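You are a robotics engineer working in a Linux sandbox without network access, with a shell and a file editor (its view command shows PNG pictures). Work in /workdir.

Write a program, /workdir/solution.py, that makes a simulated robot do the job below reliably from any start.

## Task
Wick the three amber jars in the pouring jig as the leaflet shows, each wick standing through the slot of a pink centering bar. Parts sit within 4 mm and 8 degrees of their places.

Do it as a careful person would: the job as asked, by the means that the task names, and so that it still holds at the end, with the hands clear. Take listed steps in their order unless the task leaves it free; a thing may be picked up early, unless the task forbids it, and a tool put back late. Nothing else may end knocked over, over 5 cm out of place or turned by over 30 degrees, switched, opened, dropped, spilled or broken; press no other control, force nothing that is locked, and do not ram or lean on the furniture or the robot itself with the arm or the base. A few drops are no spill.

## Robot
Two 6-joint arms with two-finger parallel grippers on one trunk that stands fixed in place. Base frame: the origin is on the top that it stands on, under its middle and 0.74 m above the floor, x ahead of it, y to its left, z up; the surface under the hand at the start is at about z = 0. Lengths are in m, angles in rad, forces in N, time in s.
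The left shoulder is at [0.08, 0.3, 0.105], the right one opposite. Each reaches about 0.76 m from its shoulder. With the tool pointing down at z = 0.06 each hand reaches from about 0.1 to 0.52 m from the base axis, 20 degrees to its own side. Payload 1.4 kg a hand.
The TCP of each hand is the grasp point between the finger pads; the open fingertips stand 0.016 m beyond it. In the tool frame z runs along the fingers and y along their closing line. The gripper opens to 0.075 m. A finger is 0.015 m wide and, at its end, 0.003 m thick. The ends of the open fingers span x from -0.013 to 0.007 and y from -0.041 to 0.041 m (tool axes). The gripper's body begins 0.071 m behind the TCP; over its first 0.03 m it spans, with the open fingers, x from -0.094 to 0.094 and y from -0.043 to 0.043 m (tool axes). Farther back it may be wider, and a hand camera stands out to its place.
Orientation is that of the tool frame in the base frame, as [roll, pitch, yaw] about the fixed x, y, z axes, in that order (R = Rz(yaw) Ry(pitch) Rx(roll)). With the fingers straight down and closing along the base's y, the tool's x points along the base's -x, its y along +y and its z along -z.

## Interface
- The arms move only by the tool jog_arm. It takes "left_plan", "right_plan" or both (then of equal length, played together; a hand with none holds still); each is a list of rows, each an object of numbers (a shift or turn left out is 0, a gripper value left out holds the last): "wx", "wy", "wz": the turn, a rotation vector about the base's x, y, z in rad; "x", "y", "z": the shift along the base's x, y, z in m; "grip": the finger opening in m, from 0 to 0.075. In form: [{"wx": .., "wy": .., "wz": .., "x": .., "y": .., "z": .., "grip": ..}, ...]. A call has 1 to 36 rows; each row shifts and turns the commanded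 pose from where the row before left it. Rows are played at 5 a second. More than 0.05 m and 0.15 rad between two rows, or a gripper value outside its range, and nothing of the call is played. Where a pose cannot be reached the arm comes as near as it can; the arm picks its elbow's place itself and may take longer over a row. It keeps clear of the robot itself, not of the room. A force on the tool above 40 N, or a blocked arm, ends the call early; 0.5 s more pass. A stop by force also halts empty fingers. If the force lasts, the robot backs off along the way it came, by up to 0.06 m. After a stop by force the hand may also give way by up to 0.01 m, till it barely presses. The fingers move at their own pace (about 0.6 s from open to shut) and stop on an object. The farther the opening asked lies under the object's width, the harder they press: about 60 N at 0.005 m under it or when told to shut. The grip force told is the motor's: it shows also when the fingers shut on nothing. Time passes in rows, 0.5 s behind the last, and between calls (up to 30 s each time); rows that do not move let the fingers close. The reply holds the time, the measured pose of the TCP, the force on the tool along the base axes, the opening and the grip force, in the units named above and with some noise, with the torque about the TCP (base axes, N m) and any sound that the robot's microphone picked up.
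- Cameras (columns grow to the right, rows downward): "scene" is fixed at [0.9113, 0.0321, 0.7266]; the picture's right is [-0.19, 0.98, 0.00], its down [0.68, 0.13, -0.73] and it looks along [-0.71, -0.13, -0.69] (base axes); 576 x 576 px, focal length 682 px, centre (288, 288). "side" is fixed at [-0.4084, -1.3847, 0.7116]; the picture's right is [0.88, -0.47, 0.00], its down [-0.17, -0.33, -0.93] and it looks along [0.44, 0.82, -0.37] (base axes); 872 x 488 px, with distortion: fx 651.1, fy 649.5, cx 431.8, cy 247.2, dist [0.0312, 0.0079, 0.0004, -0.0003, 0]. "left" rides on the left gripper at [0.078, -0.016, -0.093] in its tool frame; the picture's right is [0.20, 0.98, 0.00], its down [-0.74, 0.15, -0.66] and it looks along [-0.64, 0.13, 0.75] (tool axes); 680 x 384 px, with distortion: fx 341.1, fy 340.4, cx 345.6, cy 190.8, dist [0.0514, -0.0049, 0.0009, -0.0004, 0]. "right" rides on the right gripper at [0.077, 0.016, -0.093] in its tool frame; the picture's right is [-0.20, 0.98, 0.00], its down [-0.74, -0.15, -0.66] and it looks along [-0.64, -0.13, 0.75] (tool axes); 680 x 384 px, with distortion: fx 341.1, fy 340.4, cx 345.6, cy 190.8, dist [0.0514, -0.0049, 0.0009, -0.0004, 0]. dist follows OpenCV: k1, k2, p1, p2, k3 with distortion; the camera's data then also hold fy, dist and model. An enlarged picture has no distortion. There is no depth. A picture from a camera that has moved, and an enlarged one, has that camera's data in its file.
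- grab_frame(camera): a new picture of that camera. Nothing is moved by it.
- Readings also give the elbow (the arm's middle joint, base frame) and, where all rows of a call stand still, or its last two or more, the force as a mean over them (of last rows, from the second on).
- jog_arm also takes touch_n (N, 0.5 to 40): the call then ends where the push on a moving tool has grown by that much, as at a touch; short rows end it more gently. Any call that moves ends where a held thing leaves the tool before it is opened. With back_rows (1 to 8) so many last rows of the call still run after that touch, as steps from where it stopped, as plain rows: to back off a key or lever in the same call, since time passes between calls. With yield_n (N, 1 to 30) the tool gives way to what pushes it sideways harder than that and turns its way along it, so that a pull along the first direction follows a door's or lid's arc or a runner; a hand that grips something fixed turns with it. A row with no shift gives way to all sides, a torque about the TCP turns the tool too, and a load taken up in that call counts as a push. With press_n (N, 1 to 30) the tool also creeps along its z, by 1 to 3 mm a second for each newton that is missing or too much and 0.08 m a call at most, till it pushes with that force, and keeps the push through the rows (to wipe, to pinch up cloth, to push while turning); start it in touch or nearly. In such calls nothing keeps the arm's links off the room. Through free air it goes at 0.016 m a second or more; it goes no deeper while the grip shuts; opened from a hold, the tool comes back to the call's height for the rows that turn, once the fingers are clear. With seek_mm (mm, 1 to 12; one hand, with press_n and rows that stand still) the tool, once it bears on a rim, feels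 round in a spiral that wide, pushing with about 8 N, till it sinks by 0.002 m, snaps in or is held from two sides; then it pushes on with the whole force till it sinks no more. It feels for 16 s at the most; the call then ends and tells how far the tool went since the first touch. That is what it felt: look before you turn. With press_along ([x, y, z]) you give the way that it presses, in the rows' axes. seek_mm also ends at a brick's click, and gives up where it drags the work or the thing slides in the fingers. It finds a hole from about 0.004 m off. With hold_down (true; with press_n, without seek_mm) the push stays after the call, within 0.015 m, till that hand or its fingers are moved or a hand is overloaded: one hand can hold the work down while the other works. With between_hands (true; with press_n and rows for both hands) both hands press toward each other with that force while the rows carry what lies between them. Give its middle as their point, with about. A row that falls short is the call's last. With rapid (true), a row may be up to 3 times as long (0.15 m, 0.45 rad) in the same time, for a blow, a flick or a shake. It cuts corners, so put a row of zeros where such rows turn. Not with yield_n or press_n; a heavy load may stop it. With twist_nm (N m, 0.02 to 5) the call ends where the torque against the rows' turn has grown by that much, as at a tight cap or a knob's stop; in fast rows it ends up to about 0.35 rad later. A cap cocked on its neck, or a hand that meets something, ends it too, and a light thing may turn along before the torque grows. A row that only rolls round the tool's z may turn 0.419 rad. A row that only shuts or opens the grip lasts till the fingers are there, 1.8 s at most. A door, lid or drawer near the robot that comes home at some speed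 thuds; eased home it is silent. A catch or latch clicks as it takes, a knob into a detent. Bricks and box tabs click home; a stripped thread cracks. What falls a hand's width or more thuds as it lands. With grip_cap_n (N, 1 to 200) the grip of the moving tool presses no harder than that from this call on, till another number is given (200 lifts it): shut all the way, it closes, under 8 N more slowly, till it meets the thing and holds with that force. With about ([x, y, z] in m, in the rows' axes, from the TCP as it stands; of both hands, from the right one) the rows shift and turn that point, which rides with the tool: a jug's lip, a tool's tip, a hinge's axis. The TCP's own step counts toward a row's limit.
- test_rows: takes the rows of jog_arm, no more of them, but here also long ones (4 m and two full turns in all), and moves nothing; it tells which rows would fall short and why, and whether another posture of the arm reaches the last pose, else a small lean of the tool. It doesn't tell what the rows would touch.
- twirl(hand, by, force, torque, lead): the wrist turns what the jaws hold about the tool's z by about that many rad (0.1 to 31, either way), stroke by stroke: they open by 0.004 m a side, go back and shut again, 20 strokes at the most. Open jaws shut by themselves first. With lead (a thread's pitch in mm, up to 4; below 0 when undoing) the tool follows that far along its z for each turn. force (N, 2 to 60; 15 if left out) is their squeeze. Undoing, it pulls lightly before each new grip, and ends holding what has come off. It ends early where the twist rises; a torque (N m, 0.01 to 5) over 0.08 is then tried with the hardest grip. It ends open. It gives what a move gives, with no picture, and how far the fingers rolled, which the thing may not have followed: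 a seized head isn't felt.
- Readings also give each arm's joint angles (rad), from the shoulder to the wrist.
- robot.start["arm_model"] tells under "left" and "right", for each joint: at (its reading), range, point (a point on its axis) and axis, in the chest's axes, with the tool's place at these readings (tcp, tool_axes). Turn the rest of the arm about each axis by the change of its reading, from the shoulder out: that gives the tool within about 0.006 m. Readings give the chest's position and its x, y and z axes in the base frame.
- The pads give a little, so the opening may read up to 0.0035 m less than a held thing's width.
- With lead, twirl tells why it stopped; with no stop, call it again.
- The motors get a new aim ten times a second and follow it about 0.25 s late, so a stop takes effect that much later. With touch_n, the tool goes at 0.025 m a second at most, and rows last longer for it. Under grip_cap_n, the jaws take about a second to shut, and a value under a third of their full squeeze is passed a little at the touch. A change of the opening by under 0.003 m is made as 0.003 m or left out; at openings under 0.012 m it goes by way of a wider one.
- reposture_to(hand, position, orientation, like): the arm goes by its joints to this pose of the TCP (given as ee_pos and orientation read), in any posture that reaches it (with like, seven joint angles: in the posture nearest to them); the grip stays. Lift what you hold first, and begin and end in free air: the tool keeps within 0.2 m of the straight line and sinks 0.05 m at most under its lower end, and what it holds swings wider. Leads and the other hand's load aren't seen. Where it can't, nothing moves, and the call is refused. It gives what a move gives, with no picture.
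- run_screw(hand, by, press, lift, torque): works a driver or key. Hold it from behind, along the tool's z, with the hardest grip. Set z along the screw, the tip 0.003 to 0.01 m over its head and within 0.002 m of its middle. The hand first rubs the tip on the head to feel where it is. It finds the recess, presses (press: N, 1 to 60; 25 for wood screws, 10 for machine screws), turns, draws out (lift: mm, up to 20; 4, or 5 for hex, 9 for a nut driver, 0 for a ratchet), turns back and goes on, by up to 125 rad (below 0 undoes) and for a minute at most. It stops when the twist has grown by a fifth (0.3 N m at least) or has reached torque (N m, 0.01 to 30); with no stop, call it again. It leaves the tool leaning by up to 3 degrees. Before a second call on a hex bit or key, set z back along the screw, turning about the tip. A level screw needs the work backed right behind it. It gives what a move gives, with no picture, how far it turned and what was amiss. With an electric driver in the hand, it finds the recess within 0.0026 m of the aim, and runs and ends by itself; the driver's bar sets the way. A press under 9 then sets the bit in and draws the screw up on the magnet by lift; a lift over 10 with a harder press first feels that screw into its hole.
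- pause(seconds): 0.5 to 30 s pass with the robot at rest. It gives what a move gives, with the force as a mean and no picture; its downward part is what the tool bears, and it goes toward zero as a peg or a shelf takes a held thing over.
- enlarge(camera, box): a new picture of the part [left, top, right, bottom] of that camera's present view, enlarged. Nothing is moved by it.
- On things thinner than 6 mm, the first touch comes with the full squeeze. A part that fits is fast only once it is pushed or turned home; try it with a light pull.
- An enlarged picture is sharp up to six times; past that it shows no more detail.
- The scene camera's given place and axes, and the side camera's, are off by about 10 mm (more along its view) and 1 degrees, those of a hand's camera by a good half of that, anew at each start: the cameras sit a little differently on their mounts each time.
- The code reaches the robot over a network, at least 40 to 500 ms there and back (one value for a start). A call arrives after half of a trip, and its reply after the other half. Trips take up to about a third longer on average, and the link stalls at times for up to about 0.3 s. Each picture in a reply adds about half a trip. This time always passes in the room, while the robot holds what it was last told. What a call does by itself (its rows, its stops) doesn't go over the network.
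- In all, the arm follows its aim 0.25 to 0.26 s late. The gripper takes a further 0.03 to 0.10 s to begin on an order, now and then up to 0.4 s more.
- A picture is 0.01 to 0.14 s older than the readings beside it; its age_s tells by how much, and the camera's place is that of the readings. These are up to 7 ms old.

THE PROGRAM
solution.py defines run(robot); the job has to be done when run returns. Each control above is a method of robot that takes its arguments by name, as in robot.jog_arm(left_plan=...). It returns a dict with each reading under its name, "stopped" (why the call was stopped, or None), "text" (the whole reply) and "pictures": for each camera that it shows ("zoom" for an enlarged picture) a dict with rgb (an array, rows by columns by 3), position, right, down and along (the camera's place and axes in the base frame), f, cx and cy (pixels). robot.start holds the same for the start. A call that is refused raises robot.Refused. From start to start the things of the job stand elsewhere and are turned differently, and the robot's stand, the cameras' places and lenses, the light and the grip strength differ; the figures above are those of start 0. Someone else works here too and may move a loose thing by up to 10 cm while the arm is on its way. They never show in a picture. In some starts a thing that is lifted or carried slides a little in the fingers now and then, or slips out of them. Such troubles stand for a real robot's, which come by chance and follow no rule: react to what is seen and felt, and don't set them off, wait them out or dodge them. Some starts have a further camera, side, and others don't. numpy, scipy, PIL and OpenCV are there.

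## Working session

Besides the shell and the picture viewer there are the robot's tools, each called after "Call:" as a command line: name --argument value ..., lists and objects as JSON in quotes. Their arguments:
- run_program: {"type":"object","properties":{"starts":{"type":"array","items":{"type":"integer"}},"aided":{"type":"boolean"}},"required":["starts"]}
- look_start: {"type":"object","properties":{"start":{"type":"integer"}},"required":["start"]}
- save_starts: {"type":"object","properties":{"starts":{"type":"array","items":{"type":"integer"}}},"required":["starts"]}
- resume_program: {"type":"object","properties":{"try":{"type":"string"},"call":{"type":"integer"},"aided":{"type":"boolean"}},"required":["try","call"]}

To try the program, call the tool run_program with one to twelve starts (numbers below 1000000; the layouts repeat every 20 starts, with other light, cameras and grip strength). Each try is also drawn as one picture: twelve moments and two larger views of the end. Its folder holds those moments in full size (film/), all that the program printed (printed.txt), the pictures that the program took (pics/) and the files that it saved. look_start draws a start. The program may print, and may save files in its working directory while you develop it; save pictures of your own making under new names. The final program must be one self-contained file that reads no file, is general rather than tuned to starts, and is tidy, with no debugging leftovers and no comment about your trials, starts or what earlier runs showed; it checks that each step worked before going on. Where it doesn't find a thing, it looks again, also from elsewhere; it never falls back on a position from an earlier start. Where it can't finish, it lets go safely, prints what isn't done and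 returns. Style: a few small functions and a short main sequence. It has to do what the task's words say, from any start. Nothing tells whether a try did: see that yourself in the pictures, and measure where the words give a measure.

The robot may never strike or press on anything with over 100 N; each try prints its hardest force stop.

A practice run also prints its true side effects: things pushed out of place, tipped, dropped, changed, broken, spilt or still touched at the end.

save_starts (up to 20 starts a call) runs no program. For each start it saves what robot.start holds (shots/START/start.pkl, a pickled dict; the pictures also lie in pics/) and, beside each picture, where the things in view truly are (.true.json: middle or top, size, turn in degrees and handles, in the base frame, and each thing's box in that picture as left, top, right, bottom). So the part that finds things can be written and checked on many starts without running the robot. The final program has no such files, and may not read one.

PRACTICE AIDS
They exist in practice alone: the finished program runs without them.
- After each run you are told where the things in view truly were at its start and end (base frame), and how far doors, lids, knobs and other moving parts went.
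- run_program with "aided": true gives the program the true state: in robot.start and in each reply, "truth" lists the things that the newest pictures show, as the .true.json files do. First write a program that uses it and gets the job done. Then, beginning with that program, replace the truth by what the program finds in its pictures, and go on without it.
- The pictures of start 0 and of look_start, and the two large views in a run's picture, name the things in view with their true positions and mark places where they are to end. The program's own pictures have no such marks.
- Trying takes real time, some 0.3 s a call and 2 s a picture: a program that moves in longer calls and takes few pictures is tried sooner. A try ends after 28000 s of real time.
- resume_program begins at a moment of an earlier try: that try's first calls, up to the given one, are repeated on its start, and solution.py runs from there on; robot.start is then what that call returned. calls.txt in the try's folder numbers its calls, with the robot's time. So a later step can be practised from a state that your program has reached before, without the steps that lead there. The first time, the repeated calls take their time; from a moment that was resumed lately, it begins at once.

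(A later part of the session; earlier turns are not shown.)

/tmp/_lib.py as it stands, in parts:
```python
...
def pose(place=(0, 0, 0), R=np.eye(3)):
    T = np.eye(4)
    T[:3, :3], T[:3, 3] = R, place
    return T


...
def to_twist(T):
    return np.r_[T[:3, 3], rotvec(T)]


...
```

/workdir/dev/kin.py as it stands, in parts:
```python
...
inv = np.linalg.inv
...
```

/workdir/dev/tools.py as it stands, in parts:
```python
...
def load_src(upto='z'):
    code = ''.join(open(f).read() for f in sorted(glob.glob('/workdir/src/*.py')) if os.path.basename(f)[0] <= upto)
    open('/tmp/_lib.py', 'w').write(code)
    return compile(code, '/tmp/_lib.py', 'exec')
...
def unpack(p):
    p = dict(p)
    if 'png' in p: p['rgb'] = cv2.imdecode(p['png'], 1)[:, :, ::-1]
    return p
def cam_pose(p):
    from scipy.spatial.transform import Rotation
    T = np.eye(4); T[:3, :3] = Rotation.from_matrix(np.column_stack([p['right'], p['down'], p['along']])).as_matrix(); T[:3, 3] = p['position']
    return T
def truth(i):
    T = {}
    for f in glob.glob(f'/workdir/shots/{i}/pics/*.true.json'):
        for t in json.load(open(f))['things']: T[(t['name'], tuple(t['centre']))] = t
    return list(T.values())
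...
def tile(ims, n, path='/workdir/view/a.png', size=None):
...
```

```bash
cd /workdir; cat dev/tools.py dev/t8.py dev/exp2.py; ls runs; ls runs/004_start2 | head -20
```

```text
import glob, pickle, json, sys, os
def load_src(upto='z'):
    code = ''.join(open(f).read() for f in sorted(glob.glob('/workdir/src/*.py')) if os.path.basename(f)[0] <= upto)
    open('/tmp/_lib.py', 'w').write(code)
    return compile(code, '/tmp/_lib.py', 'exec')
import numpy as np, cv2
np.set_printoptions(precision=2, suppress=True, linewidth=200)
def unpack(p):
    p = dict(p)
    if 'png' in p: p['rgb'] = cv2.imdecode(p['png'], 1)[:, :, ::-1]
    return p
def cam_pose(p):
    from scipy.spatial.transform import Rotation
    T = np.eye(4); T[:3, :3] = Rotation.from_matrix(np.column_stack([p['right'], p['down'], p['along']])).as_matrix(); T[:3, 3] = p['position']
    return T
def truth(i):
    T = {}
    for f in glob.glob(f'/workdir/shots/{i}/pics/*.true.json'):
        for t in json.load(open(f))['things']: T[(t['name'], tuple(t['centre']))] = t
    return list(T.values())
def draw(view, conts, k=1, crop=None):
    im = np.ascontiguousarray((np.clip(view.rgb, 0, 1) ** 0.8 * 255).astype(np.uint8)[:, :, ::-1])
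    im = cv2.resize(im, None, fx=k, fy=k, interpolation=cv2.INTER_CUBIC)
    for c in conts:
        for p, o in zip(c.pixels, c.outline):
            q = np.round(((p + 0.5) * k - 0.5) * 16).astype(int)
            cv2.circle(im, (int(q[0]), int(q[1])), 10, (0, 255, 0) if o else (255, 255, 0), -1, cv2.LINE_AA, 4)
    return im
def tile(ims, n, path='/workdir/view/a.png', size=None):
    if size: 
        out = []
        for i in ims:
            s = min(size[0] / i.shape[1], size[1] / i.shape[0]); j = cv2.resize(i, None, fx=s, fy=s, interpolation=cv2.INTER_AREA)
            o = np.zeros((size[1], size[0], 3), np.uint8); o[:j.shape[0], :j.shape[1]] = j[:size[1], :size[0]]; out.append(o)
        ims = out
    ims = list(ims)
    while len(ims) % n: ims.append(np.zeros_like(ims[0]))
    cv2.imwrite(path, np.vstack([np.hstack(ims[i:i + n]) for i in range(0, len(ims), n)]))
from tools import *
exec(load_src('g'))
import time
class C:
    def __init__(s,Tj): s.jig=Body(Tj,JIG); s.board=Body(Tj,BOARD); s.things=[]
    def all(s,k): return [t for t in s.things if t.kind is k]
    def solids(s): return [s.jig,s.board]+s.things
    def ground(s,p):
        above=p*(X+Y)+0.2*Z
        return np.max([np.where(b.shape.distance(apply(inv(b.T),p*(X+Y)+(z-0.001)*Z))<0,z,0) for b,z in ((s.board,0.012),(s.jig,0.034))],0)
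NAME={'amber jar':JARS,'wooden wick':WICKS,'centering bar':BARS}
_f=fit_loosely
def fit_loosely(t,v,o):
    r=_f(t,v,o); t.score=r; LOG.append((t.kind.name,r,t.T[:3,3].round(3),round(np.degrees(np.arccos(t.T[2,2])))));return r
for i in map(int,sys.argv[1:]):
    LOG=[]
    s=pickle.load(open(f'../shots/{i}/start.pkl','rb')); p=s['pictures']['scene']; tr=truth(i)
    j=[t for t in tr if t['name']=='pouring jig'][0]['centre']
    c=C(pose([j[0],j[1],0.012],rot([0,0,-np.pi/2])))
    arms=[Arm(c,h,s) for h in('left','right')]
    bl=[b for a in arms for b in a.parts(a.hand,OPEN)+a.links()]+[Body(c.jig.T,LEAFLET)][:0]
    v=View(p,cam_pose(p),spread(10,1),blockers=bl)
    search(v,[(v,c.jig)],[],[15,10,6,4,3]); refine([v],[(v,c.jig),(v,c.board)],[c.jig],[8,4,2])
    t0=time.time()
    for k in KINDS: find(c,k,[v])
    o=''
    for t in tr:
        if t['name'] in NAME:
            m=sorted(c.all(NAME[t['name']]),key=lambda b:norm(b.T[:3,3]-t['centre']))
            d=norm(m[0].T[:3,3]-t['centre'])*1000 if m else 999
            o+=' %s:'%t['name'].split()[1][0]+('%.0f/%.2f'%(d,m[0].score)+('(t%d/%d)'%(np.degrees(np.arccos(m[0].T[2,2])),t['tilt']) if abs(np.degrees(np.arccos(m[0].T[2,2]))-t['tilt'])>10 else '') if d<30 else 'MISS')
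    fp=[(b.kind.name,round(b.score,2)) for b in c.things if min(norm(b.T[:3,3]-t['centre']) for t in tr if NAME.get(t['name']) is b.kind)>0.03]
    print(i,'%.0fs'%(time.time()-t0),' '.join(sorted(o.split())),fp or '')
import pickle, time
np.set_printoptions(precision=1, suppress=True, linewidth=200)
LOG = []
def rows_to(A, B, step=0.03, turn=0.12):
    d = B[:3, 3] - A[:3, 3]; w = rotvec(B[:3, :3] @ A[:3, :3].T)
    n = int(max(1, np.ceil(np.linalg.norm(d) / step), np.ceil(np.linalg.norm(w) / turn)))
    return [dict(zip(('x', 'y', 'z', 'wx', 'wy', 'wz'), map(float, np.r_[d, w] / n))) for _ in range(n)]
def run(robot):
    s = robot.start
    jig = [t for t in s['truth'] if t['name'] == 'pouring jig'][0]['centre']
    cmd = {h: read_pose(s, h) for h in ('left', 'right')}
    last = {}
    def go(h, B, grip=None):
        rows = rows_to(cmd[h], B) + [{'x': 0.0}] * 2
        if grip is not None: rows[0]['grip'] = grip
        r = robot.jog_arm(**{h + '_plan': rows})
        M = read_pose(r, h)
        e = (M[:3, 3] - B[:3, 3]) * 1000
        cmd[h] = B if np.abs(e).max() < 6 else M
        last.clear(); last.update({k: v for k, v in r.items() if k not in ('pictures', 'text')})
        if np.abs(e).max() > 3: print(h, 'err', e, r['stopped'])
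    def shot(cam, tag, box=None):
        r = robot.enlarge(camera=cam, box=box) if box else robot.grab_frame(camera=cam)
        p = dict(list(r['pictures'].values())[0])
        p['png'] = cv2.imencode('.png', p.pop('rgb')[:, :, ::-1])[1]
        LOG.append(dict(cam=cam, tag=tag, pic=p, read=dict(last), box=box))
    rng = np.random.default_rng(1)
    park = {}
    for h, sg in (('left', 1), ('right', -1)):
        park[h] = pose([0.25, sg * 0.45, 0.22], tool_down(sg * 0.6, 0.45))
        go(h, pose([0.36, sg * 0.3, 0.2], tool_down(0, 0.4)))
        go(h, park[h])
    shot('scene', 'clear')
    for h, sg in (('left', 1), ('right', -1)):
        c = Chain(s, h)
        n = 0
        while n < 22:
            yaw = -sg * rng.uniform(-0.3, 1.9)
            p = np.array([jig[0], jig[1], 0]) + [rng.uniform(-0.06, 0.06), rng.uniform(-0.12, 0.12), rng.uniform(0.135, 0.2)]
            p[:2] -= 0.03 * np.array([np.cos(yaw), np.sin(yaw)])
            R = rot(rng.normal(size=3) * [0.15, 0.15, 0]) @ tool_down(yaw, rng.uniform(0, 0.3))
            B = pose(p, R)
            if c.ik(B)[1] < 0.03: continue
            n += 1
            go(h, B)
            shot(h, 'cal')
        for g in (0.075, 0.056, 0.04, 0.024, 0.012, 0.0):
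            go(h, B, g)
            go(h, B)
            shot(h, 'grip')
        go(h, B, 0.075)
        ps = s['pictures']['scene']
        d = B[:3, 3] + [0, 0, 0.04] - ps['position']
        u, v = ps['cx'] + ps['f'] * (d @ ps['right']) / (d @ ps['along']), ps['cy'] + ps['f'] * (d @ ps['down']) / (d @ ps['along'])
        shot('scene', 'hand', [int(u - 100), int(v - 100), int(u + 100), int(v + 100)])
        go(h, park[h])
    pickle.dump(dict(log=LOG, start={k: v for k, v in s.items() if k != 'pictures'}), open('log.pkl', 'wb'))
002_start5
002_start7
003_start2
004_start2
004_start9
005_start16
calls.txt
film
film.png
log.pkl
pics
printed.txt
solution.py
```

View /workdir/start0/pics/000_scene.png

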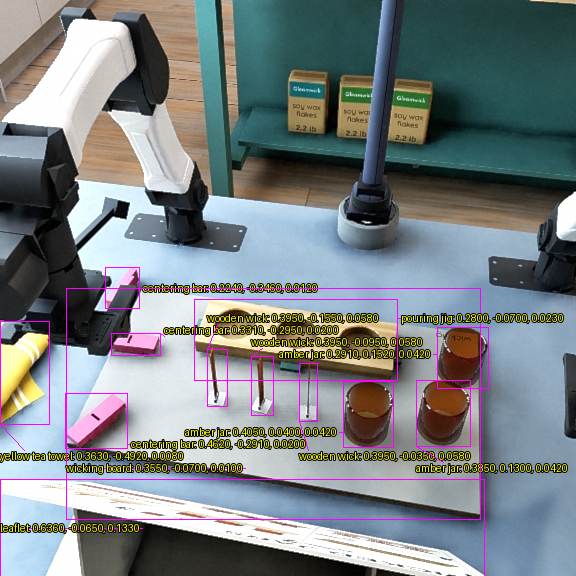

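```bash
cd /workdir/dev; export OMP_NUM_THREADS=1; cat t7.py t5.py t6.py; python3 -c "
from tools import *
for t in truth(0): print(t)
"
```

```text
from tools import *
exec(load_src('d'))
import time
O=pickle.load(open('cal.pkl','rb'))
for run in ('004_start2','004_start9'):
  for h in ('left','right'):
    S=[o for o in O if o['run']==run and o['h']==h]; c=Chain(S[0]['start'],h); E=[];M=[]
    for o in S:
        q=c.solve(o['M'],c.frames,o['q'])[0][0]
        T,cov,_=c.predict(q); e=to_twist(inv(T)@o['T']); E.append([norm(e[:3])*1000,norm(e[3:])/DEG]); M.append(e@inv(cov+inv(o['I']+np.eye(6)))@e)
        post=np.linalg.solve(o['I']+inv(cov),o['I']@e)
        c.learn(q,T@from_twist(post),o['I'])
    E=np.array(E); print(E[:8,0],E[8:,0].mean().round(2),E[8:,1].mean().round(2),'maha',np.mean(M).round(1),np.max(M).round(1))
t=time.time(); P=[pose([0.3,y,0.1],tool_down(a,0.3)) for y in np.linspace(-0.4,0.1,20) for a in np.linspace(-3,3,25)]
q,m=c.solve(P); print(time.time()-t,(m>0).mean(),(m==-1).mean())
print(c.axes)
from tools import *
exec(load_src('a'))
import kin
from scipy.optimize import least_squares
O=pickle.load(open('cal.pkl','rb'))
def grav(c,q):
    F,P,A=c.fk(q,True)
    pts=[(P[1]+P[2])/2,(P[2]+P[3])/2,P[4],apply(F,[-0.02,0,-0.11])]; m=[1.0,0.9,0.7,0.9]; first=[1,2,3,5]
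    return np.array([sum(mm*9.8*np.cross(p-P[j],-Z)@A[j] for p,mm,f in zip(pts,m,first) if f>=j) for j in range(6)])
for run in ('004_start2','004_start9'):
  for h in ('left','right'):
    S=[o for o in O if o['run']==run and o['h']==h]; c=kin.Chain(S[0]['start'],h)
    Q=np.array([c.ik(o['M'],o['q'])[0] for o in S]); G=np.array([grav(c,q) for q in Q])
    DQ=np.array([c.ik(o['T'],o['q'])[0] for o in S])-Q
    dirn=np.sign(np.diff(np.vstack([Q[:1],Q]),axis=0))
    print(run,h,'read-q',np.abs(Q-[o['q'] for o in S]).max().round(4),'dq mean',DQ.mean(0)/DEG,'sd',DQ.std(0)/DEG)
    for name,mask in [('off',[1,0,0,0,0]),('off+mount',[1,1,0,0,0]),('+grav',[1,1,1,0,0]),('+gravsign',[1,1,1,1,0]),('+dir',[1,1,1,0,1]),('all',[1,1,1,1,1])]:
        def res(x,out=False):
            p=x.reshape(5,6)*np.array(mask)[:,None]; r=[]
            for o,q,g,d in zip(S,Q,G,dirn):
                T=c.fk(q+p[0]*DEG+p[2]*DEG*g+p[3]*DEG*np.tanh(g/0.05)+p[4]*DEG*d)@from_twist(p[1]*[MM,MM,MM,DEG,DEG,DEG])
                r.append(to_twist(inv(T)@o['T'])/[MM,MM,MM,DEG,DEG,DEG])
            r=np.array(r)
            return r if out else np.r_[(r/[.5,.5,.5,.15,.15,.15]).ravel(),x/np.repeat([4,1,2,1,1],6)]
        x=least_squares(res,np.zeros(30)).x
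        print('   ',name,res(x,True).std(0), x[12:] if name=='all' else '')
from tools import *
exec(load_src('a'))
import kin
O=pickle.load(open('cal.pkl','rb'))
exec(open('t5.py').read().split("O=pickle")[1].split("\n",1)[1].split("for run")[0])
U=np.array([MM]*3+[DEG]*3)
def feats(c,q):
    F,P,A=c.fk(q,True); p=F[:3,3]
    J=np.vstack([np.cross(A,p-P).T,A.T])
    sk=lambda r:np.vstack([np.cross(np.eye(3),r).T,np.eye(3)])
    R=F[:3,:3]; tr=np.vstack([np.eye(3),np.zeros((3,3))])
    g=grav(c,q); dq=q-np.array([0,0.2,1.6,1.2,1.57,0])
    from scipy.linalg import block_diag
    Rl=[]; T=np.eye(3)
    for i in range(6): T=T@rot(c.axis[i]*(q[i]-c.at[i])); Rl.append(T)
    return dict(off=J*3*DEG,mount=block_diag(R*MM,R*0.3*DEG),base=np.c_[tr*5*MM,sk(p-P[0])*DEG],grav=J*g*DEG,scale=J*dq*DEG,
       quad=J*dq**2*DEG,linkt=np.hstack([tr@r for r in Rl[:5]])*2*MM,linkr=np.hstack([sk(p-P[i])@Rl[i] for i in range(5)])*0.5*DEG,
       tool=block_diag(R*5*MM,R*2*DEG), world=np.diag([5*MM]*3+[2*DEG]*3))
for names in (['off','mount'],['off','mount','base'],['off','mount','grav'],['off','mount','scale'],['off','mount','linkt'],['off','mount','linkr'],['off','tool'],['off','mount','world'],['off','mount','base','grav'],['off','mount','base','scale'],['off','mount','base','grav','scale'],['off','mount','base','grav','scale','quad'],['off','mount','base','grav','scale','linkt','linkr']):
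  out=[]
  for run in ('004_start2','004_start9'):
    for h in ('left','right'):
        S=[o for o in O if o['run']==run and o['h']==h]; c=kin.Chain(S[0]['start'],h)
        Q=np.array([c.ik(o['M'],o['q'])[0] for o in S])
        q0=np.mean([c.ik(o['T'],o['q'])[0] for o in S],0)-Q.mean(0)
        F=np.array([np.hstack([feats(c,q+q0)[n] for n in names])/U[:,None] for q in Q])
        y=np.array([np.r_[o['T'][:3,3]-c.fk(q+q0)[:3,3],rotvec(o['T'][:3,:3]@c.fk(q+q0)[:3,:3].T)]/U for o,q in zip(S,Q)])
        w=1/np.array([.4]*3+[.12]*3); e=[]
        for k in range(len(S)):
            m=np.arange(len(S))!=k; A=(F[m]*w[:,None]).reshape(-1,F.shape[2])
            x=np.linalg.solve(A.T@A+np.eye(A.shape[1]),A.T@(y[m]*w).ravel()); e.append(y[k]-F[k]@x)
        e=np.array(e); out+=[np.sqrt((e[:,:3]**2).mean()),np.sqrt((e[:,3:]**2).mean())]
        if names==['off','mount','base','grav','scale']: print('      base',x[12:15]*5,x[15:18],'grav',x[18:24],'scale',x[24:30])
  print(np.array(out),names[1:])
{'name': 'amber jar', 'centre': [0.291, 0.152, 0.042], 'size': [0.056, 0.056, 0.06], 'yaw': -158.0, 'tilt': 0, 'foot_top_z': [0.012, 0.072]}
{'name': 'wooden wick', 'centre': [0.395, -0.035, 0.058], 'size': [0.022, 0.022, 0.092], 'yaw': -82.0, 'tilt': 0, 'foot_top_z': [0.012, 0.104]}
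{'name': 'centering bar', 'centre': [0.224, -0.346, 0.012], 'size': [0.076, 0.024, 0.016], 'yaw': -9.0, 'tilt': 90, 'foot_top_z': [0.0, 0.024]}
{'name': 'amber jar', 'centre': [0.385, 0.13, 0.042], 'size': [0.056, 0.056, 0.06], 'yaw': -90.0, 'tilt': 0, 'foot_top_z': [0.012, 0.072], 'box': [-11, -10, 86, 91]}
{'name': 'wooden wick', 'centre': [0.395, -0.095, 0.058], 'size': [0.022, 0.022, 0.092], 'yaw': -100.0, 'tilt': 0, 'foot_top_z': [0.012, 0.104]}
{'name': 'centering bar', 'centre': [0.331, -0.295, 0.02], 'size': [0.076, 0.024, 0.016], 'yaw': -88.0, 'tilt': 0, 'foot_top_z': [0.012, 0.028]}
{'name': 'amber jar', 'centre': [0.405, 0.04, 0.042], 'size': [0.056, 0.056, 0.06], 'yaw': -90.0, 'tilt': 0, 'foot_top_z': [0.012, 0.072]}
{'name': 'wooden wick', 'centre': [0.395, -0.155, 0.058], 'size': [0.022, 0.022, 0.092], 'yaw': -87.0, 'tilt': 0, 'foot_top_z': [0.012, 0.104]}
{'name': 'centering bar', 'centre': [0.462, -0.291, 0.02], 'size': [0.076, 0.024, 0.016], 'yaw': -27.0, 'tilt': 0, 'foot_top_z': [0.012, 0.028]}
{'name': 'yellow tea towel', 'centre': [0.363, -0.492, 0.008], 'corners': [[0.426, -0.576, 0.005], [0.499, -0.426, 0.022], [0.216, -0.41, 0.014], [0.213, -0.578, 0.001]], 'top_z': 0.043, 'own_corners': [[0.211, -0.447, 0.001], [0.213, -0.578, 0.001], [0.258, -0.537, 0.006], [0.424, -0.384, 0.001]], 'lies_open': 0.35}
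{'name': 'wicking board', 'centre': [0.355, -0.07, 0.01], 'size': [0.5, 0.28, 0.019], 'yaw': -90.0, 'tilt': 0, 'foot_top_z': [0.0, 0.019], 'box': [-11, -10, 175, 175]}
{'name': 'pouring jig', 'centre': [0.28, -0.07, 0.023], 'size': [0.27, 0.084, 0.022], 'yaw': -90.0, 'tilt': 0, 'foot_top_z': [0.012, 0.034]}
{'name': 'leaflet', 'centre': [0.636, -0.065, 0.133], 'size': [0.42, 0.193, 0.265], 'yaw': -91.0, 'tilt': 0, 'foot_top_z': [0.0, 0.265], 'box': [-12, 196, 137, 393]}
{'name': 'orange t-shirt', 'centre': [0.131, 0.628, 0.032], 'corners': [[0.248, 0.675, 0.008], [0.175, 0.727, 0.002], [0.031, 0.557, 0.004], [0.08, 0.527, 0.004]], 'top_z': 0.111, 'own_corners': [[0.135, 0.549, 0.001], [0.127, 0.621, 0.001], [0.229, 0.677, 0.001], [0.054, 0.573, 0.001]], 'lies_open': 0.2, 'neck': [0.153, 0.712, 0.005]}
```

Call:
save_starts --starts '[20,21,22,23,24,25,26,27,28,29,30,31,32,33,34,35,36,37,38,39]'

```text
shots/20: start.pkl, pics/000_scene.true.json, pics/000_right.true.json, pics/000_left.true.json, pics/000_side.true.json
shots/21: start.pkl, pics/000_scene.true.json, pics/000_right.true.json, pics/000_left.true.json, pics/000_side.true.json
shots/22: start.pkl, pics/000_scene.true.json, pics/000_right.true.json, pics/000_left.true.json, pics/000_side.true.json
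shots/23: start.pkl, pics/000_scene.true.json, pics/000_right.true.json, pics/000_left.true.json, pics/000_side.true.json
shots/24: start.pkl, pics/000_scene.true.json, pics/000_right.true.json, pics/000_left.true.json, pics/000_side.true.json
shots/25: start.pkl, pics/000_scene.true.json, pics/000_right.true.json, pics/000_left.true.json, pics/000_side.true.json
shots/26: start.pkl, pics/000_scene.true.json, pics/000_right.true.json, pics/000_left.true.json, pics/000_side.true.json
shots/27: start.pkl, pics/000_scene.true.json, pics/000_right.true.json, pics/000_left.true.json, pics/000_side.true.json
shots/28: start.pkl, pics/000_scene.true.json, pics/000_right.true.json, pics/000_left.true.json, pics/000_side.true.json
shots/29: start.pkl, pics/000_scene.true.json, pics/000_right.true.json, pics/000_left.true.json, pics/000_side.true.json
shots/30: start.pkl, pics/000_scene.true.json, pics/000_right.true.json, pics/000_left.true.json, pics/000_side.true.json
shots/31: start.pkl, pics/000_scene.true.json, pics/000_right.true.json, pics/000_left.true.json, pics/000_side.true.json
shots/32: start.pkl, pics/000_scene.true.json, pics/000_right.true.json, pics/000_left.true.json, pics/000_side.true.json
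shots/33: start.pkl, pics/000_scene.true.json, pics/000_right.true.json, pics/000_left.true.json, pics/000_side.true.json
shots/34: start.pkl, pics/000_scene.true.json, pics/000_right.true.json, pics/000_left.true.json, pics/000_side.true.json
shots/35: start.pkl, pics/000_scene.true.json, pics/000_right.true.json, pics/000_left.true.json, pics/000_side.true.json
shots/36: start.pkl, pics/000_scene.true.json, pics/000_right.true.json, pics/000_left.true.json, pics/000_side.true.json
shots/37: start.pkl, pics/000_scene.true.json, pics/000_right.true.json, pics/000_left.true.json, pics/000_side.true.json
shots/38: start.pkl, pics/000_scene.true.json, pics/000_right.true.json, pics/000_left.true.json, pics/000_side.true.json
shots/39: start.pkl, pics/000_scene.true.json, pics/000_right.true.json, pics/000_left.true.json, pics/000_side.true.json
```

```bash
cd /workdir/dev; export OMP_NUM_THREADS=1; python3 -c "
from tools import *
ims=[]
for i in range(20,40):
    s=pickle.load(open(f'../shots/{i}/start.pkl','rb')); s0=pickle.load(open(f'../shots/{i-20}/start.pkl','rb'))
    p=s['pictures']['scene']
    j=[t for t in truth(i) if t['name']=='pouring jig'][0]; j0=[t for t in truth(i-20) if t['name']=='pouring jig'][0]
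    print(i,np.array(p['position']),np.array(s0['pictures']['scene']['position']),round(p['f']),p['rgb'].shape,'dist' in p,j['centre'],j0['centre'],j['yaw'])
    ims.append(np.ascontiguousarray(p['rgb'][:,:,::-1]))
tile(ims,5,size=(380,380))
"
```

```text
20 [0.93 0.43 1.07] [0.91 0.03 0.73] 791 (576, 576, 3) False [0.28, -0.07, 0.023] [0.28, -0.07, 0.023] -90.0
21 [0.88 0.08 0.69] [0.82 0.34 0.62] 653 (576, 576, 3) False [0.28, -0.07, 0.023] [0.28, -0.07, 0.023] -90.0
22 [0.76 0.24 0.82] [ 0.81 -0.13  0.82] 646 (576, 576, 3) False [0.28, -0.02, 0.023] [0.28, -0.02, 0.023] -90.0
23 [-0.14  0.47  0.79] [-0.11  0.38  0.87] 642 (576, 576, 3) False [0.23, -0.02, 0.023] [0.23, -0.02, 0.023] -90.0
24 [ 0.75 -0.06  0.85] [ 1.04 -0.13  1.07] 644 (576, 576, 3) False [0.28, 0.03, 0.023] [0.28, 0.03, 0.023] -90.0
25 [0.86 0.71 0.89] [-0.11 -0.33  0.77] 791 (576, 576, 3) False [0.28, 0.03, 0.023] [0.28, 0.03, 0.023] -90.0
26 [-0.29  0.82  1.45] [-0.23  0.45  0.72] 791 (576, 576, 3) False [0.23, -0.07, 0.023] [0.23, -0.07, 0.023] -90.0
27 [ 0.94 -0.12  0.64] [ 0.92 -0.18  0.66] 654 (576, 576, 3) False [0.28, 0.03, 0.023] [0.28, 0.03, 0.023] -90.0
28 [-0.13  0.34  0.86] [-0.03  0.4   0.87] 664 (576, 576, 3) False [0.23, -0.12, 0.023] [0.23, -0.12, 0.023] -90.0
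29 [-0.14  0.37  0.78] [-0.08 -0.4   0.8 ] 603 (576, 576, 3) False [0.23, -0.02, 0.023] [0.23, -0.02, 0.023] -90.0
30 [ 0.81 -0.02  0.75] [ 0.86 -0.15  0.68] 634 (576, 576, 3) False [0.28, 0.03, 0.023] [0.28, 0.03, 0.023] -90.0
31 [ 1.04 -0.15  1.03] [ 0.68 -0.2   0.84] 791 (576, 576, 3) False [0.28, 0.03, 0.023] [0.28, 0.03, 0.023] -90.0
32 [ 1.18 -0.21  0.85] [ 0.96 -0.03  0.59] 791 (576, 576, 3) False [0.28, 0.03, 0.023] [0.28, 0.03, 0.023] -90.0
33 [ 0.91 -0.09  0.67] [ 0.89 -0.02  0.71] 674 (576, 576, 3) False [0.28, 0.03, 0.023] [0.28, 0.03, 0.023] -90.0
34 [-0.14  0.38  0.74] [0.69 0.18 0.85] 660 (576, 576, 3) False [0.28, -0.07, 0.023] [0.28, -0.07, 0.023] -90.0
35 [-0.18  0.39  0.78] [ 0.73 -0.12  0.83] 791 (576, 576, 3) False [0.28, -0.07, 0.023] [0.28, -0.07, 0.023] -90.0
36 [1.14 0.22 0.91] [0.93 0.06 0.63] 791 (576, 576, 3) False [0.28, 0.03, 0.023] [0.28, 0.03, 0.023] -90.0
37 [1.09 0.57 0.8 ] [ 0.77 -0.27  0.74] 791 (576, 576, 3) False [0.28, 0.03, 0.023] [0.28, 0.03, 0.023] -90.0
38 [-0.09  0.55  1.14] [-0.11  0.41  0.77] 791 (576, 576, 3) False [0.28, -0.07, 0.023] [0.28, -0.07, 0.023] -90.0
39 [ 0.9  -0.14  0.6 ] [-0.2  -0.39  0.78] 656 (576, 576, 3) False [0.23, 0.08, 0.023] [0.23, 0.08, 0.023] -90.0
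```

View /workdir/view/a.png

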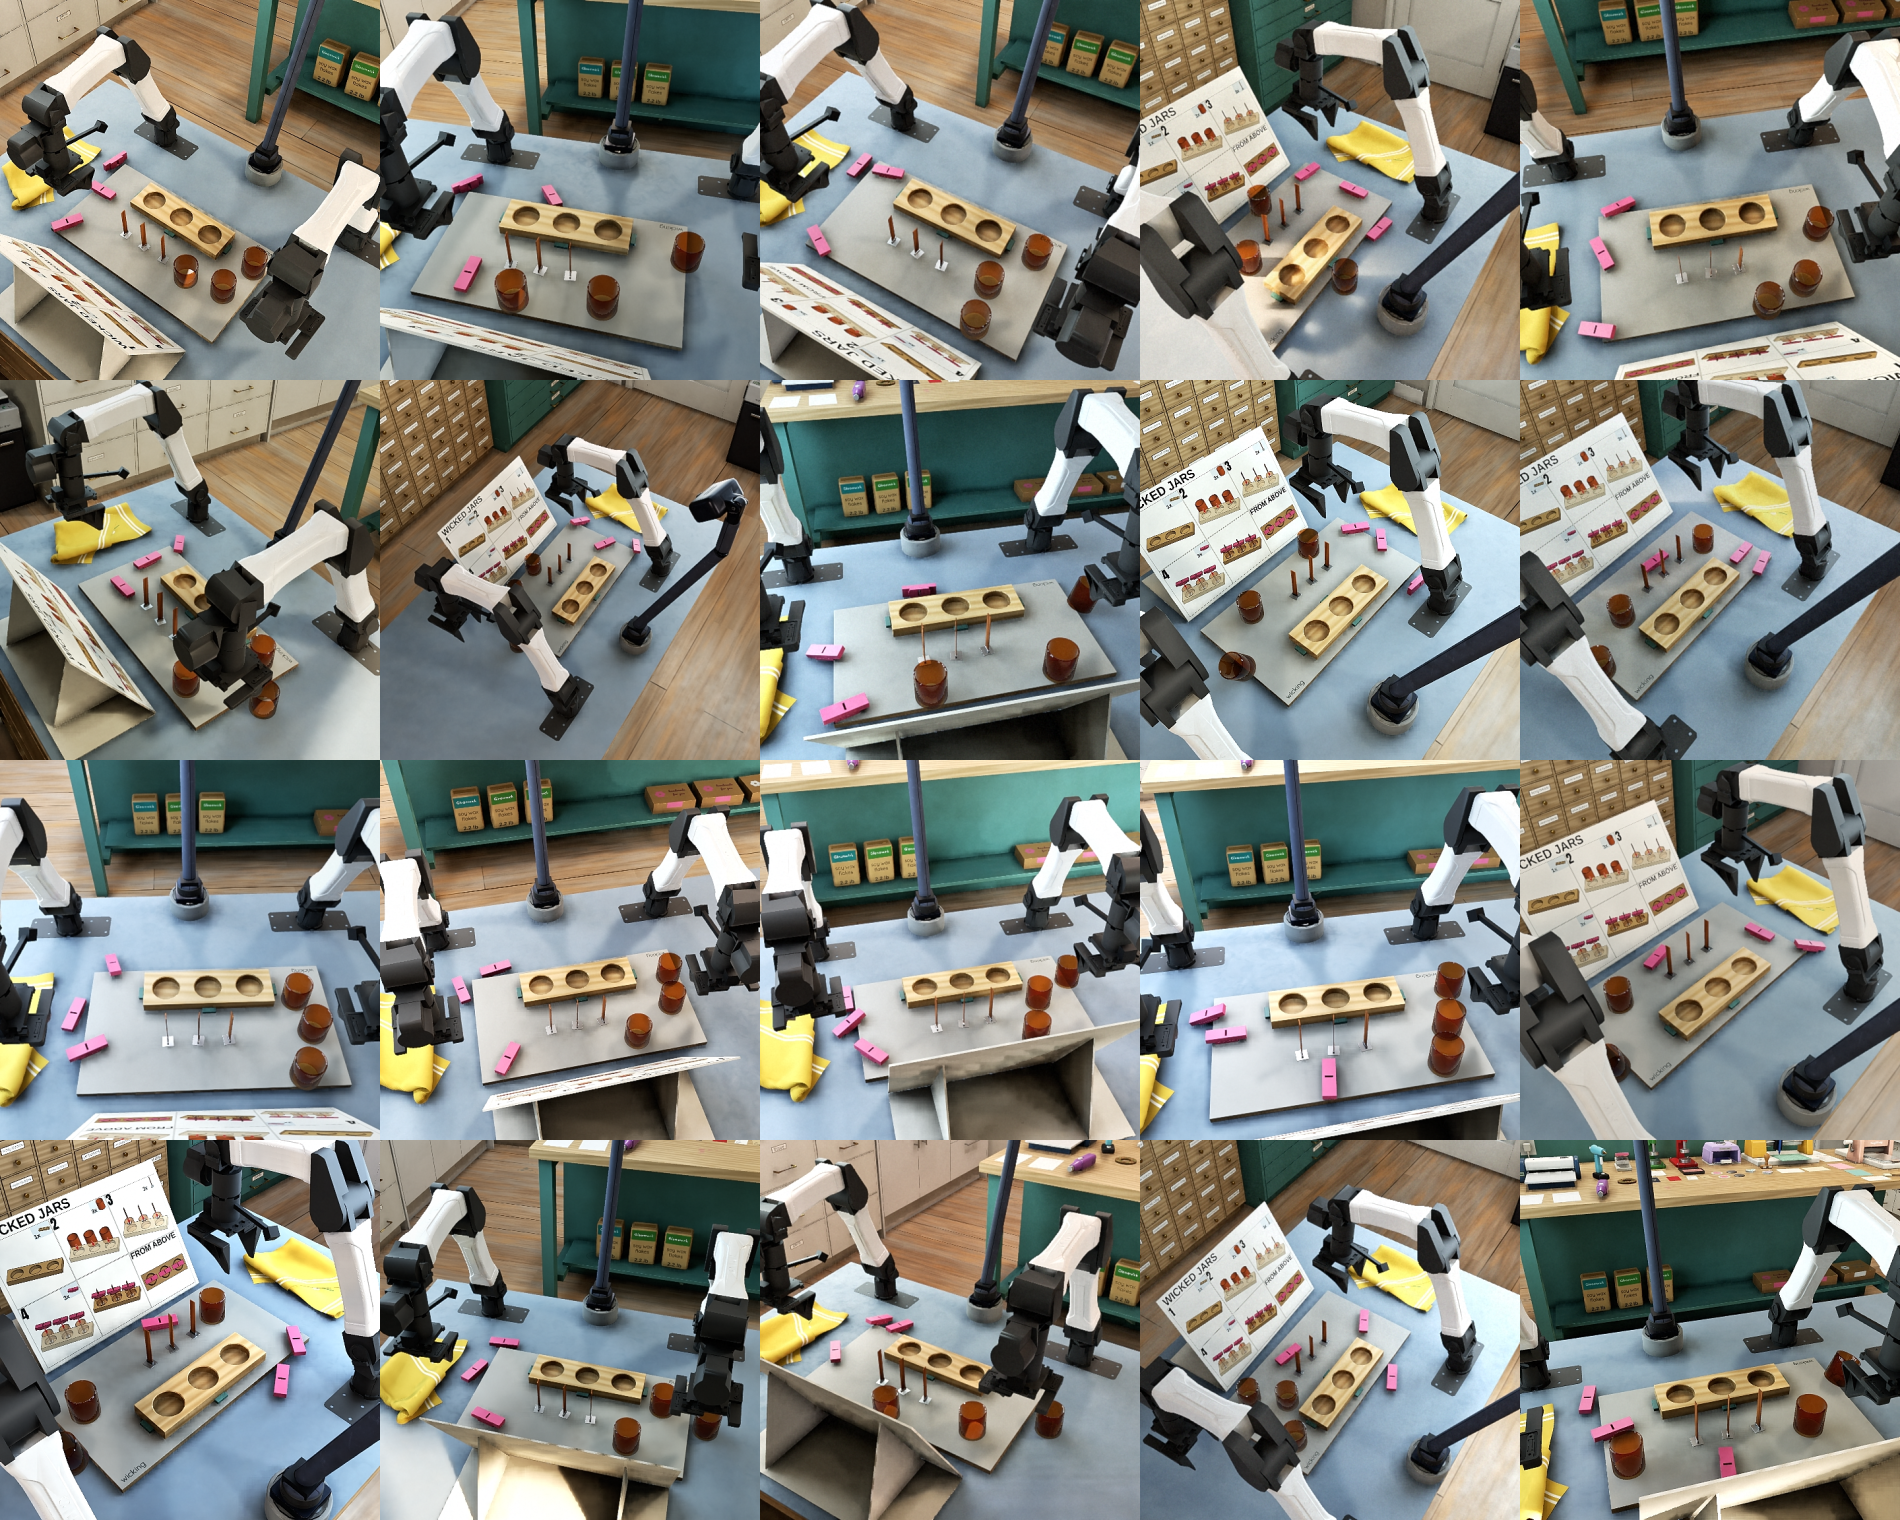

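```bash
cd /workdir/dev; export OMP_NUM_THREADS=1; cat exp3.py | head -50; python3 -c "
from tools import *
np.set_printoptions(precision=5)
exec(load_src('e'))
L=pickle.load(open('../runs/005_start16/log.pkl','rb'))
for e in L['log'][:40]:
    p=unpack(e['pic']); h=e['cam']
    o=''
    if h!='scene' and e['read']:
        r=e['read']; R=pose(r[h+'_ee_pos'],Rotation.from_euler('xyz',r[h+'_orientation']).as_matrix()); o=to_twist(inv(R)@cam_pose(p))
    print(h,e['tag'],e['box'],p['rgb'].shape,round(p['f'],1),round(p['cx'],1),round(p['cy'],1),'dist' in p,o)
print({k:v for k,v in p.items() if k not in('png','rgb')}); print(r)
"
```

```text
import pickle, time
np.set_printoptions(precision=1, suppress=True, linewidth=200)
LOG = []
def rows_to(A, B, step=0.03, turn=0.12):
    d = B[:3, 3] - A[:3, 3]; w = rotvec(B[:3, :3] @ A[:3, :3].T)
    n = int(max(1, np.ceil(np.linalg.norm(d) / step), np.ceil(np.linalg.norm(w) / turn)))
    return [dict(zip(('x', 'y', 'z', 'wx', 'wy', 'wz'), map(float, np.r_[d, w] / n))) for _ in range(n)]
def run(robot):
    s = robot.start
    jig = [t for t in s['truth'] if t['name'] == 'pouring jig'][0]['centre']
    cmd = {h: read_pose(s, h) for h in ('left', 'right')}
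    last = {}
    def go(h, B, grip=None):
        rows = rows_to(cmd[h], B) + [{'x': 0.0}] * 2
        if grip is not None: rows[0]['grip'] = grip
        r = robot.jog_arm(**{h + '_plan': rows})
        M = read_pose(r, h)
        e = (M[:3, 3] - B[:3, 3]) * 1000
        cmd[h] = B if np.abs(e).max() < 6 else M
        last.clear(); last.update({k: v for k, v in r.items() if k not in ('pictures', 'text')})
        if np.abs(e).max() > 3: print(h, 'err', e, r['stopped'])
    def shot(cam, tag, box=None):
        r = robot.enlarge(camera=cam, box=box) if box else robot.grab_frame(camera=cam)
        p = dict(list(r['pictures'].values())[0])
        p['png'] = cv2.imencode('.png', p.pop('rgb')[:, :, ::-1])[1]
        LOG.append(dict(cam=cam, tag=tag, pic=p, read=dict(last), box=box))

    ps = s['pictures']['scene']
    h = 'right'
    go(h, pose([0.36, -0.3, 0.2], tool_down(0, 0.4)))
    p = np.array([0.36, -0.08, 0.22])
    v = ps['position'] - p; v /= np.linalg.norm(v)
    y = np.cross([0, 0, 1], v); y /= np.linalg.norm(y)
    R0 = np.column_stack([-v, y, np.cross(-v, y)])
    print(R0)
    for roll in (0, -np.pi / 2):
        B = pose(p, R0 @ rot([0, 0, roll]))
        for g in (0.075, 0.024, 0.0):
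            go(h, B, g); go(h, B)
            d = p - 0.025 * B[:3, 2] - ps['position']
            u, w = ps['cx'] + ps['f'] * (d @ ps['right']) / (d @ ps['along']), ps['cy'] + ps['f'] * (d @ ps['down']) / (d @ ps['along'])
            k = 90 if g > 0.05 else 60
            shot('scene', 'hand', [int(u - k), int(w - k), int(u + k), int(w + k)])
            print(last['right_finger_gap'])
    pickle.dump(dict(log=LOG, start={k: v for k, v in s.items() if k != 'pictures'}), open('log.pkl', 'wb'))
scene hand [112, 174, 292, 354] (576, 576, 3) 2101.7 563.2 364.8 False 
scene hand [142, 204, 262, 324] (576, 576, 3) 3152.5 700.8 403.2 False 
scene hand [142, 204, 262, 324] (576, 576, 3) 3152.5 700.8 403.2 False 
scene hand [112, 174, 292, 354] (576, 576, 3) 2101.7 563.2 364.8 False 
scene hand [142, 204, 262, 324] (576, 576, 3) 3152.5 700.8 403.2 False 
scene hand [142, 204, 262, 324] (576, 576, 3) 3152.5 700.8 403.2 False 
{'position': array([0.9332, 0.0568, 0.6297]), 'right': array([-0.0794,  0.9968,  0.    ]), 'down': array([ 0.5747,  0.0458, -0.8171]), 'along': array([-0.8145, -0.0649, -0.5765]), 'f': 3152.5, 'cx': 700.8, 'cy': 403.2, 'age_s': 0.029}Traceback (most recent call last):
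  File "<string>", line 12, in <module>
    print({k:v for k,v in p.items() if k not in('png','rgb')}); print(r)
                                                                      ^
NameError: name 'r' is not defined
```

```bash
cd /workdir; df -h . | tail -1; du -sh runs/*; ls runs/004_start2/pics | head -8; ls runs/004_start2/pics | wc -l; head -12 runs/004_start2/calls.txt | cut -c1-220; cd dev; python3 -c "
from tools import *
L=pickle.load(open('../runs/004_start2/log.pkl','rb'))
fs=sorted(glob.glob('../runs/004_start2/pics/*.png'))
print(fs[:8])
a=unpack(L['log'][1]['pic'])['rgb']
for f in fs[:8]:
    b=cv2.imread(f)[:,:,::-1]
    if a.shape==b.shape: print(f,np.abs(a.astype(int)-b).max())
print(L['log'][1]['read'].keys()); print(L['log'][1]['read'].get('truth'))
"
```

```text
/dev/vda        252G  1.8G   80G   3% /
9.8M	runs/002_start5
9.6M	runs/002_start7
6.1M	runs/003_start2
53M	runs/004_start2
50M	runs/004_start9
11M	runs/005_start16
000_left.json
000_left.png
000_right.json
000_right.png
000_scene.json
000_scene.png
000_side.json
000_side.png
126
1 1.8 s jog_arm
2 4.2 s jog_arm
3 6.0 s jog_arm
4 8.5 s jog_arm
5 8.6 s grab_frame
6 12.5 s jog_arm
7 12.6 s grab_frame
8 14.7 s jog_arm
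9 14.8 s grab_frame
10 16.2 s jog_arm
11 16.3 s grab_frame
12 18.0 s jog_arm
['../runs/004_start2/pics/000_left.png', '../runs/004_start2/pics/000_right.png', '../runs/004_start2/pics/000_scene.png', '../runs/004_start2/pics/000_side.png', '../runs/004_start2/pics/006_scene.png', '../runs/004_start2/pics/008_left.png', '../runs/004_start2/pics/011_left.png', '../runs/004_start2/pics/013_left.png']
../runs/004_start2/pics/000_left.png 252
../runs/004_start2/pics/000_right.png 244
../runs/004_start2/pics/008_left.png 0
../runs/004_start2/pics/011_left.png 225
../runs/004_start2/pics/013_left.png 234
dict_keys(['stopped', 't', 'left_ee_pos', 'left_orientation', 'left_contact_force', 'left_mean force', 'left_torque', 'left_finger_gap', 'left_finger_force', 'left_joint angles', 'left_elbow', 'right_ee_pos', 'right_orientation', 'right_contact_force', 'right_mean force', 'right_torque', 'right_finger_gap', 'right_finger_force', 'right_joint angles', 'right_elbow', "left joints allow a turn about the tool's z of", 'chest position', 'chest axes', 'truth'])
[{'name': 'amber jar', 'centre': [0.285, 0.18, 0.042], 'size': [0.056, 0.056, 0.06], 'yaw': -90.0, 'tilt': 0, 'foot_top_z': [0.012, 0.072]}, {'name': 'wooden wick', 'centre': [0.395, 0.015, 0.058], 'size': [0.022, 0.022, 0.092], 'yaw': -82.0, 'tilt': 0, 'foot_top_z': [0.012, 0.104]}, {'name': 'centering bar', 'centre': [0.252, -0.304, 0.008], 'size': [0.076, 0.024, 0.016], 'yaw': 0.0, 'tilt': 0, 'foot_top_z': [0.0, 0.016]}, {'name': 'amber jar', 'centre': [0.391, 0.121, 0.042], 'size': [0.056, 0.056, 0.06], 'yaw': 41.0, 'tilt': 0, 'foot_top_z': [0.012, 0.072]}, {'name': 'wooden wick', 'centre': [0.395, -0.045, 0.058], 'size': [0.022, 0.022, 0.092], 'yaw': -100.0, 'tilt': 0, 'foot_top_z': [0.012, 0.104]}, {'name': 'centering bar',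 'centre': [0.242, -0.223, 0.02], 'size': [0.076, 0.024, 0.016], 'yaw': 106.0, 'tilt': 0, 'foot_top_z': [0.012, 0.028]}, {'name': 'amber jar', 'centre': [0.476, 0.134, 0.042], 'size': [0.056, 0.056, 0.06], 'yaw': -1.0, 'tilt': 0, 'foot_top_z': [0.012, 0.072]}, {'name': 'wooden wick', 'centre': [0.395, -0.105, 0.058], 'size': [0.022, 0.022, 0.092], 'yaw': -87.0, 'tilt': 0, 'foot_top_z': [0.012, 0.104]}, {'name': 'centering bar', 'centre': [0.478, -0.242, 0.02], 'size': [0.076, 0.024, 0.016], 'yaw': 62.0, 'tilt': 0, 'foot_top_z': [0.012, 0.028]}, {'name': 'pouring jig', 'centre': [0.28, -0.02, 0.023], 'size': [0.27, 0.084, 0.022], 'yaw': -90.0, 'tilt': 0, 'foot_top_z': [0.012, 0.034]}, {'name': 'yellow tea towel', 'centre': [0.363, -0.442, 0.008], 'corners': [[0.426, -0.526, 0.005], [0.499, -0.376, 0.022], [0.216, -0.36, 0.014], [0.213, -0.528, 0.001]], 'top_z': 0.043, 'own_corners': [[0.211, -0.397, 0.001], [0.213, -0.528, 0.001], [0.258, -0.487, 0.006], [0.424, -0.334, 0.001]], 'lies_open': 0.35}, {'name': 'wicking board', 'centre': [0.355, -0.02, 0.01], 'size': [0.5, 0.28, 0.019], 'yaw': -90.0, 'tilt': 0, 'foot_top_z': [0.0, 0.019]}, {'name': 'leaflet', 'centre': [0.628, -0.031, 0.133], 'size': [0.42, 0.193, 0.265], 'yaw': -89.0, 'tilt': 0, 'foot_top_z': [0.0, 0.265]}]
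```

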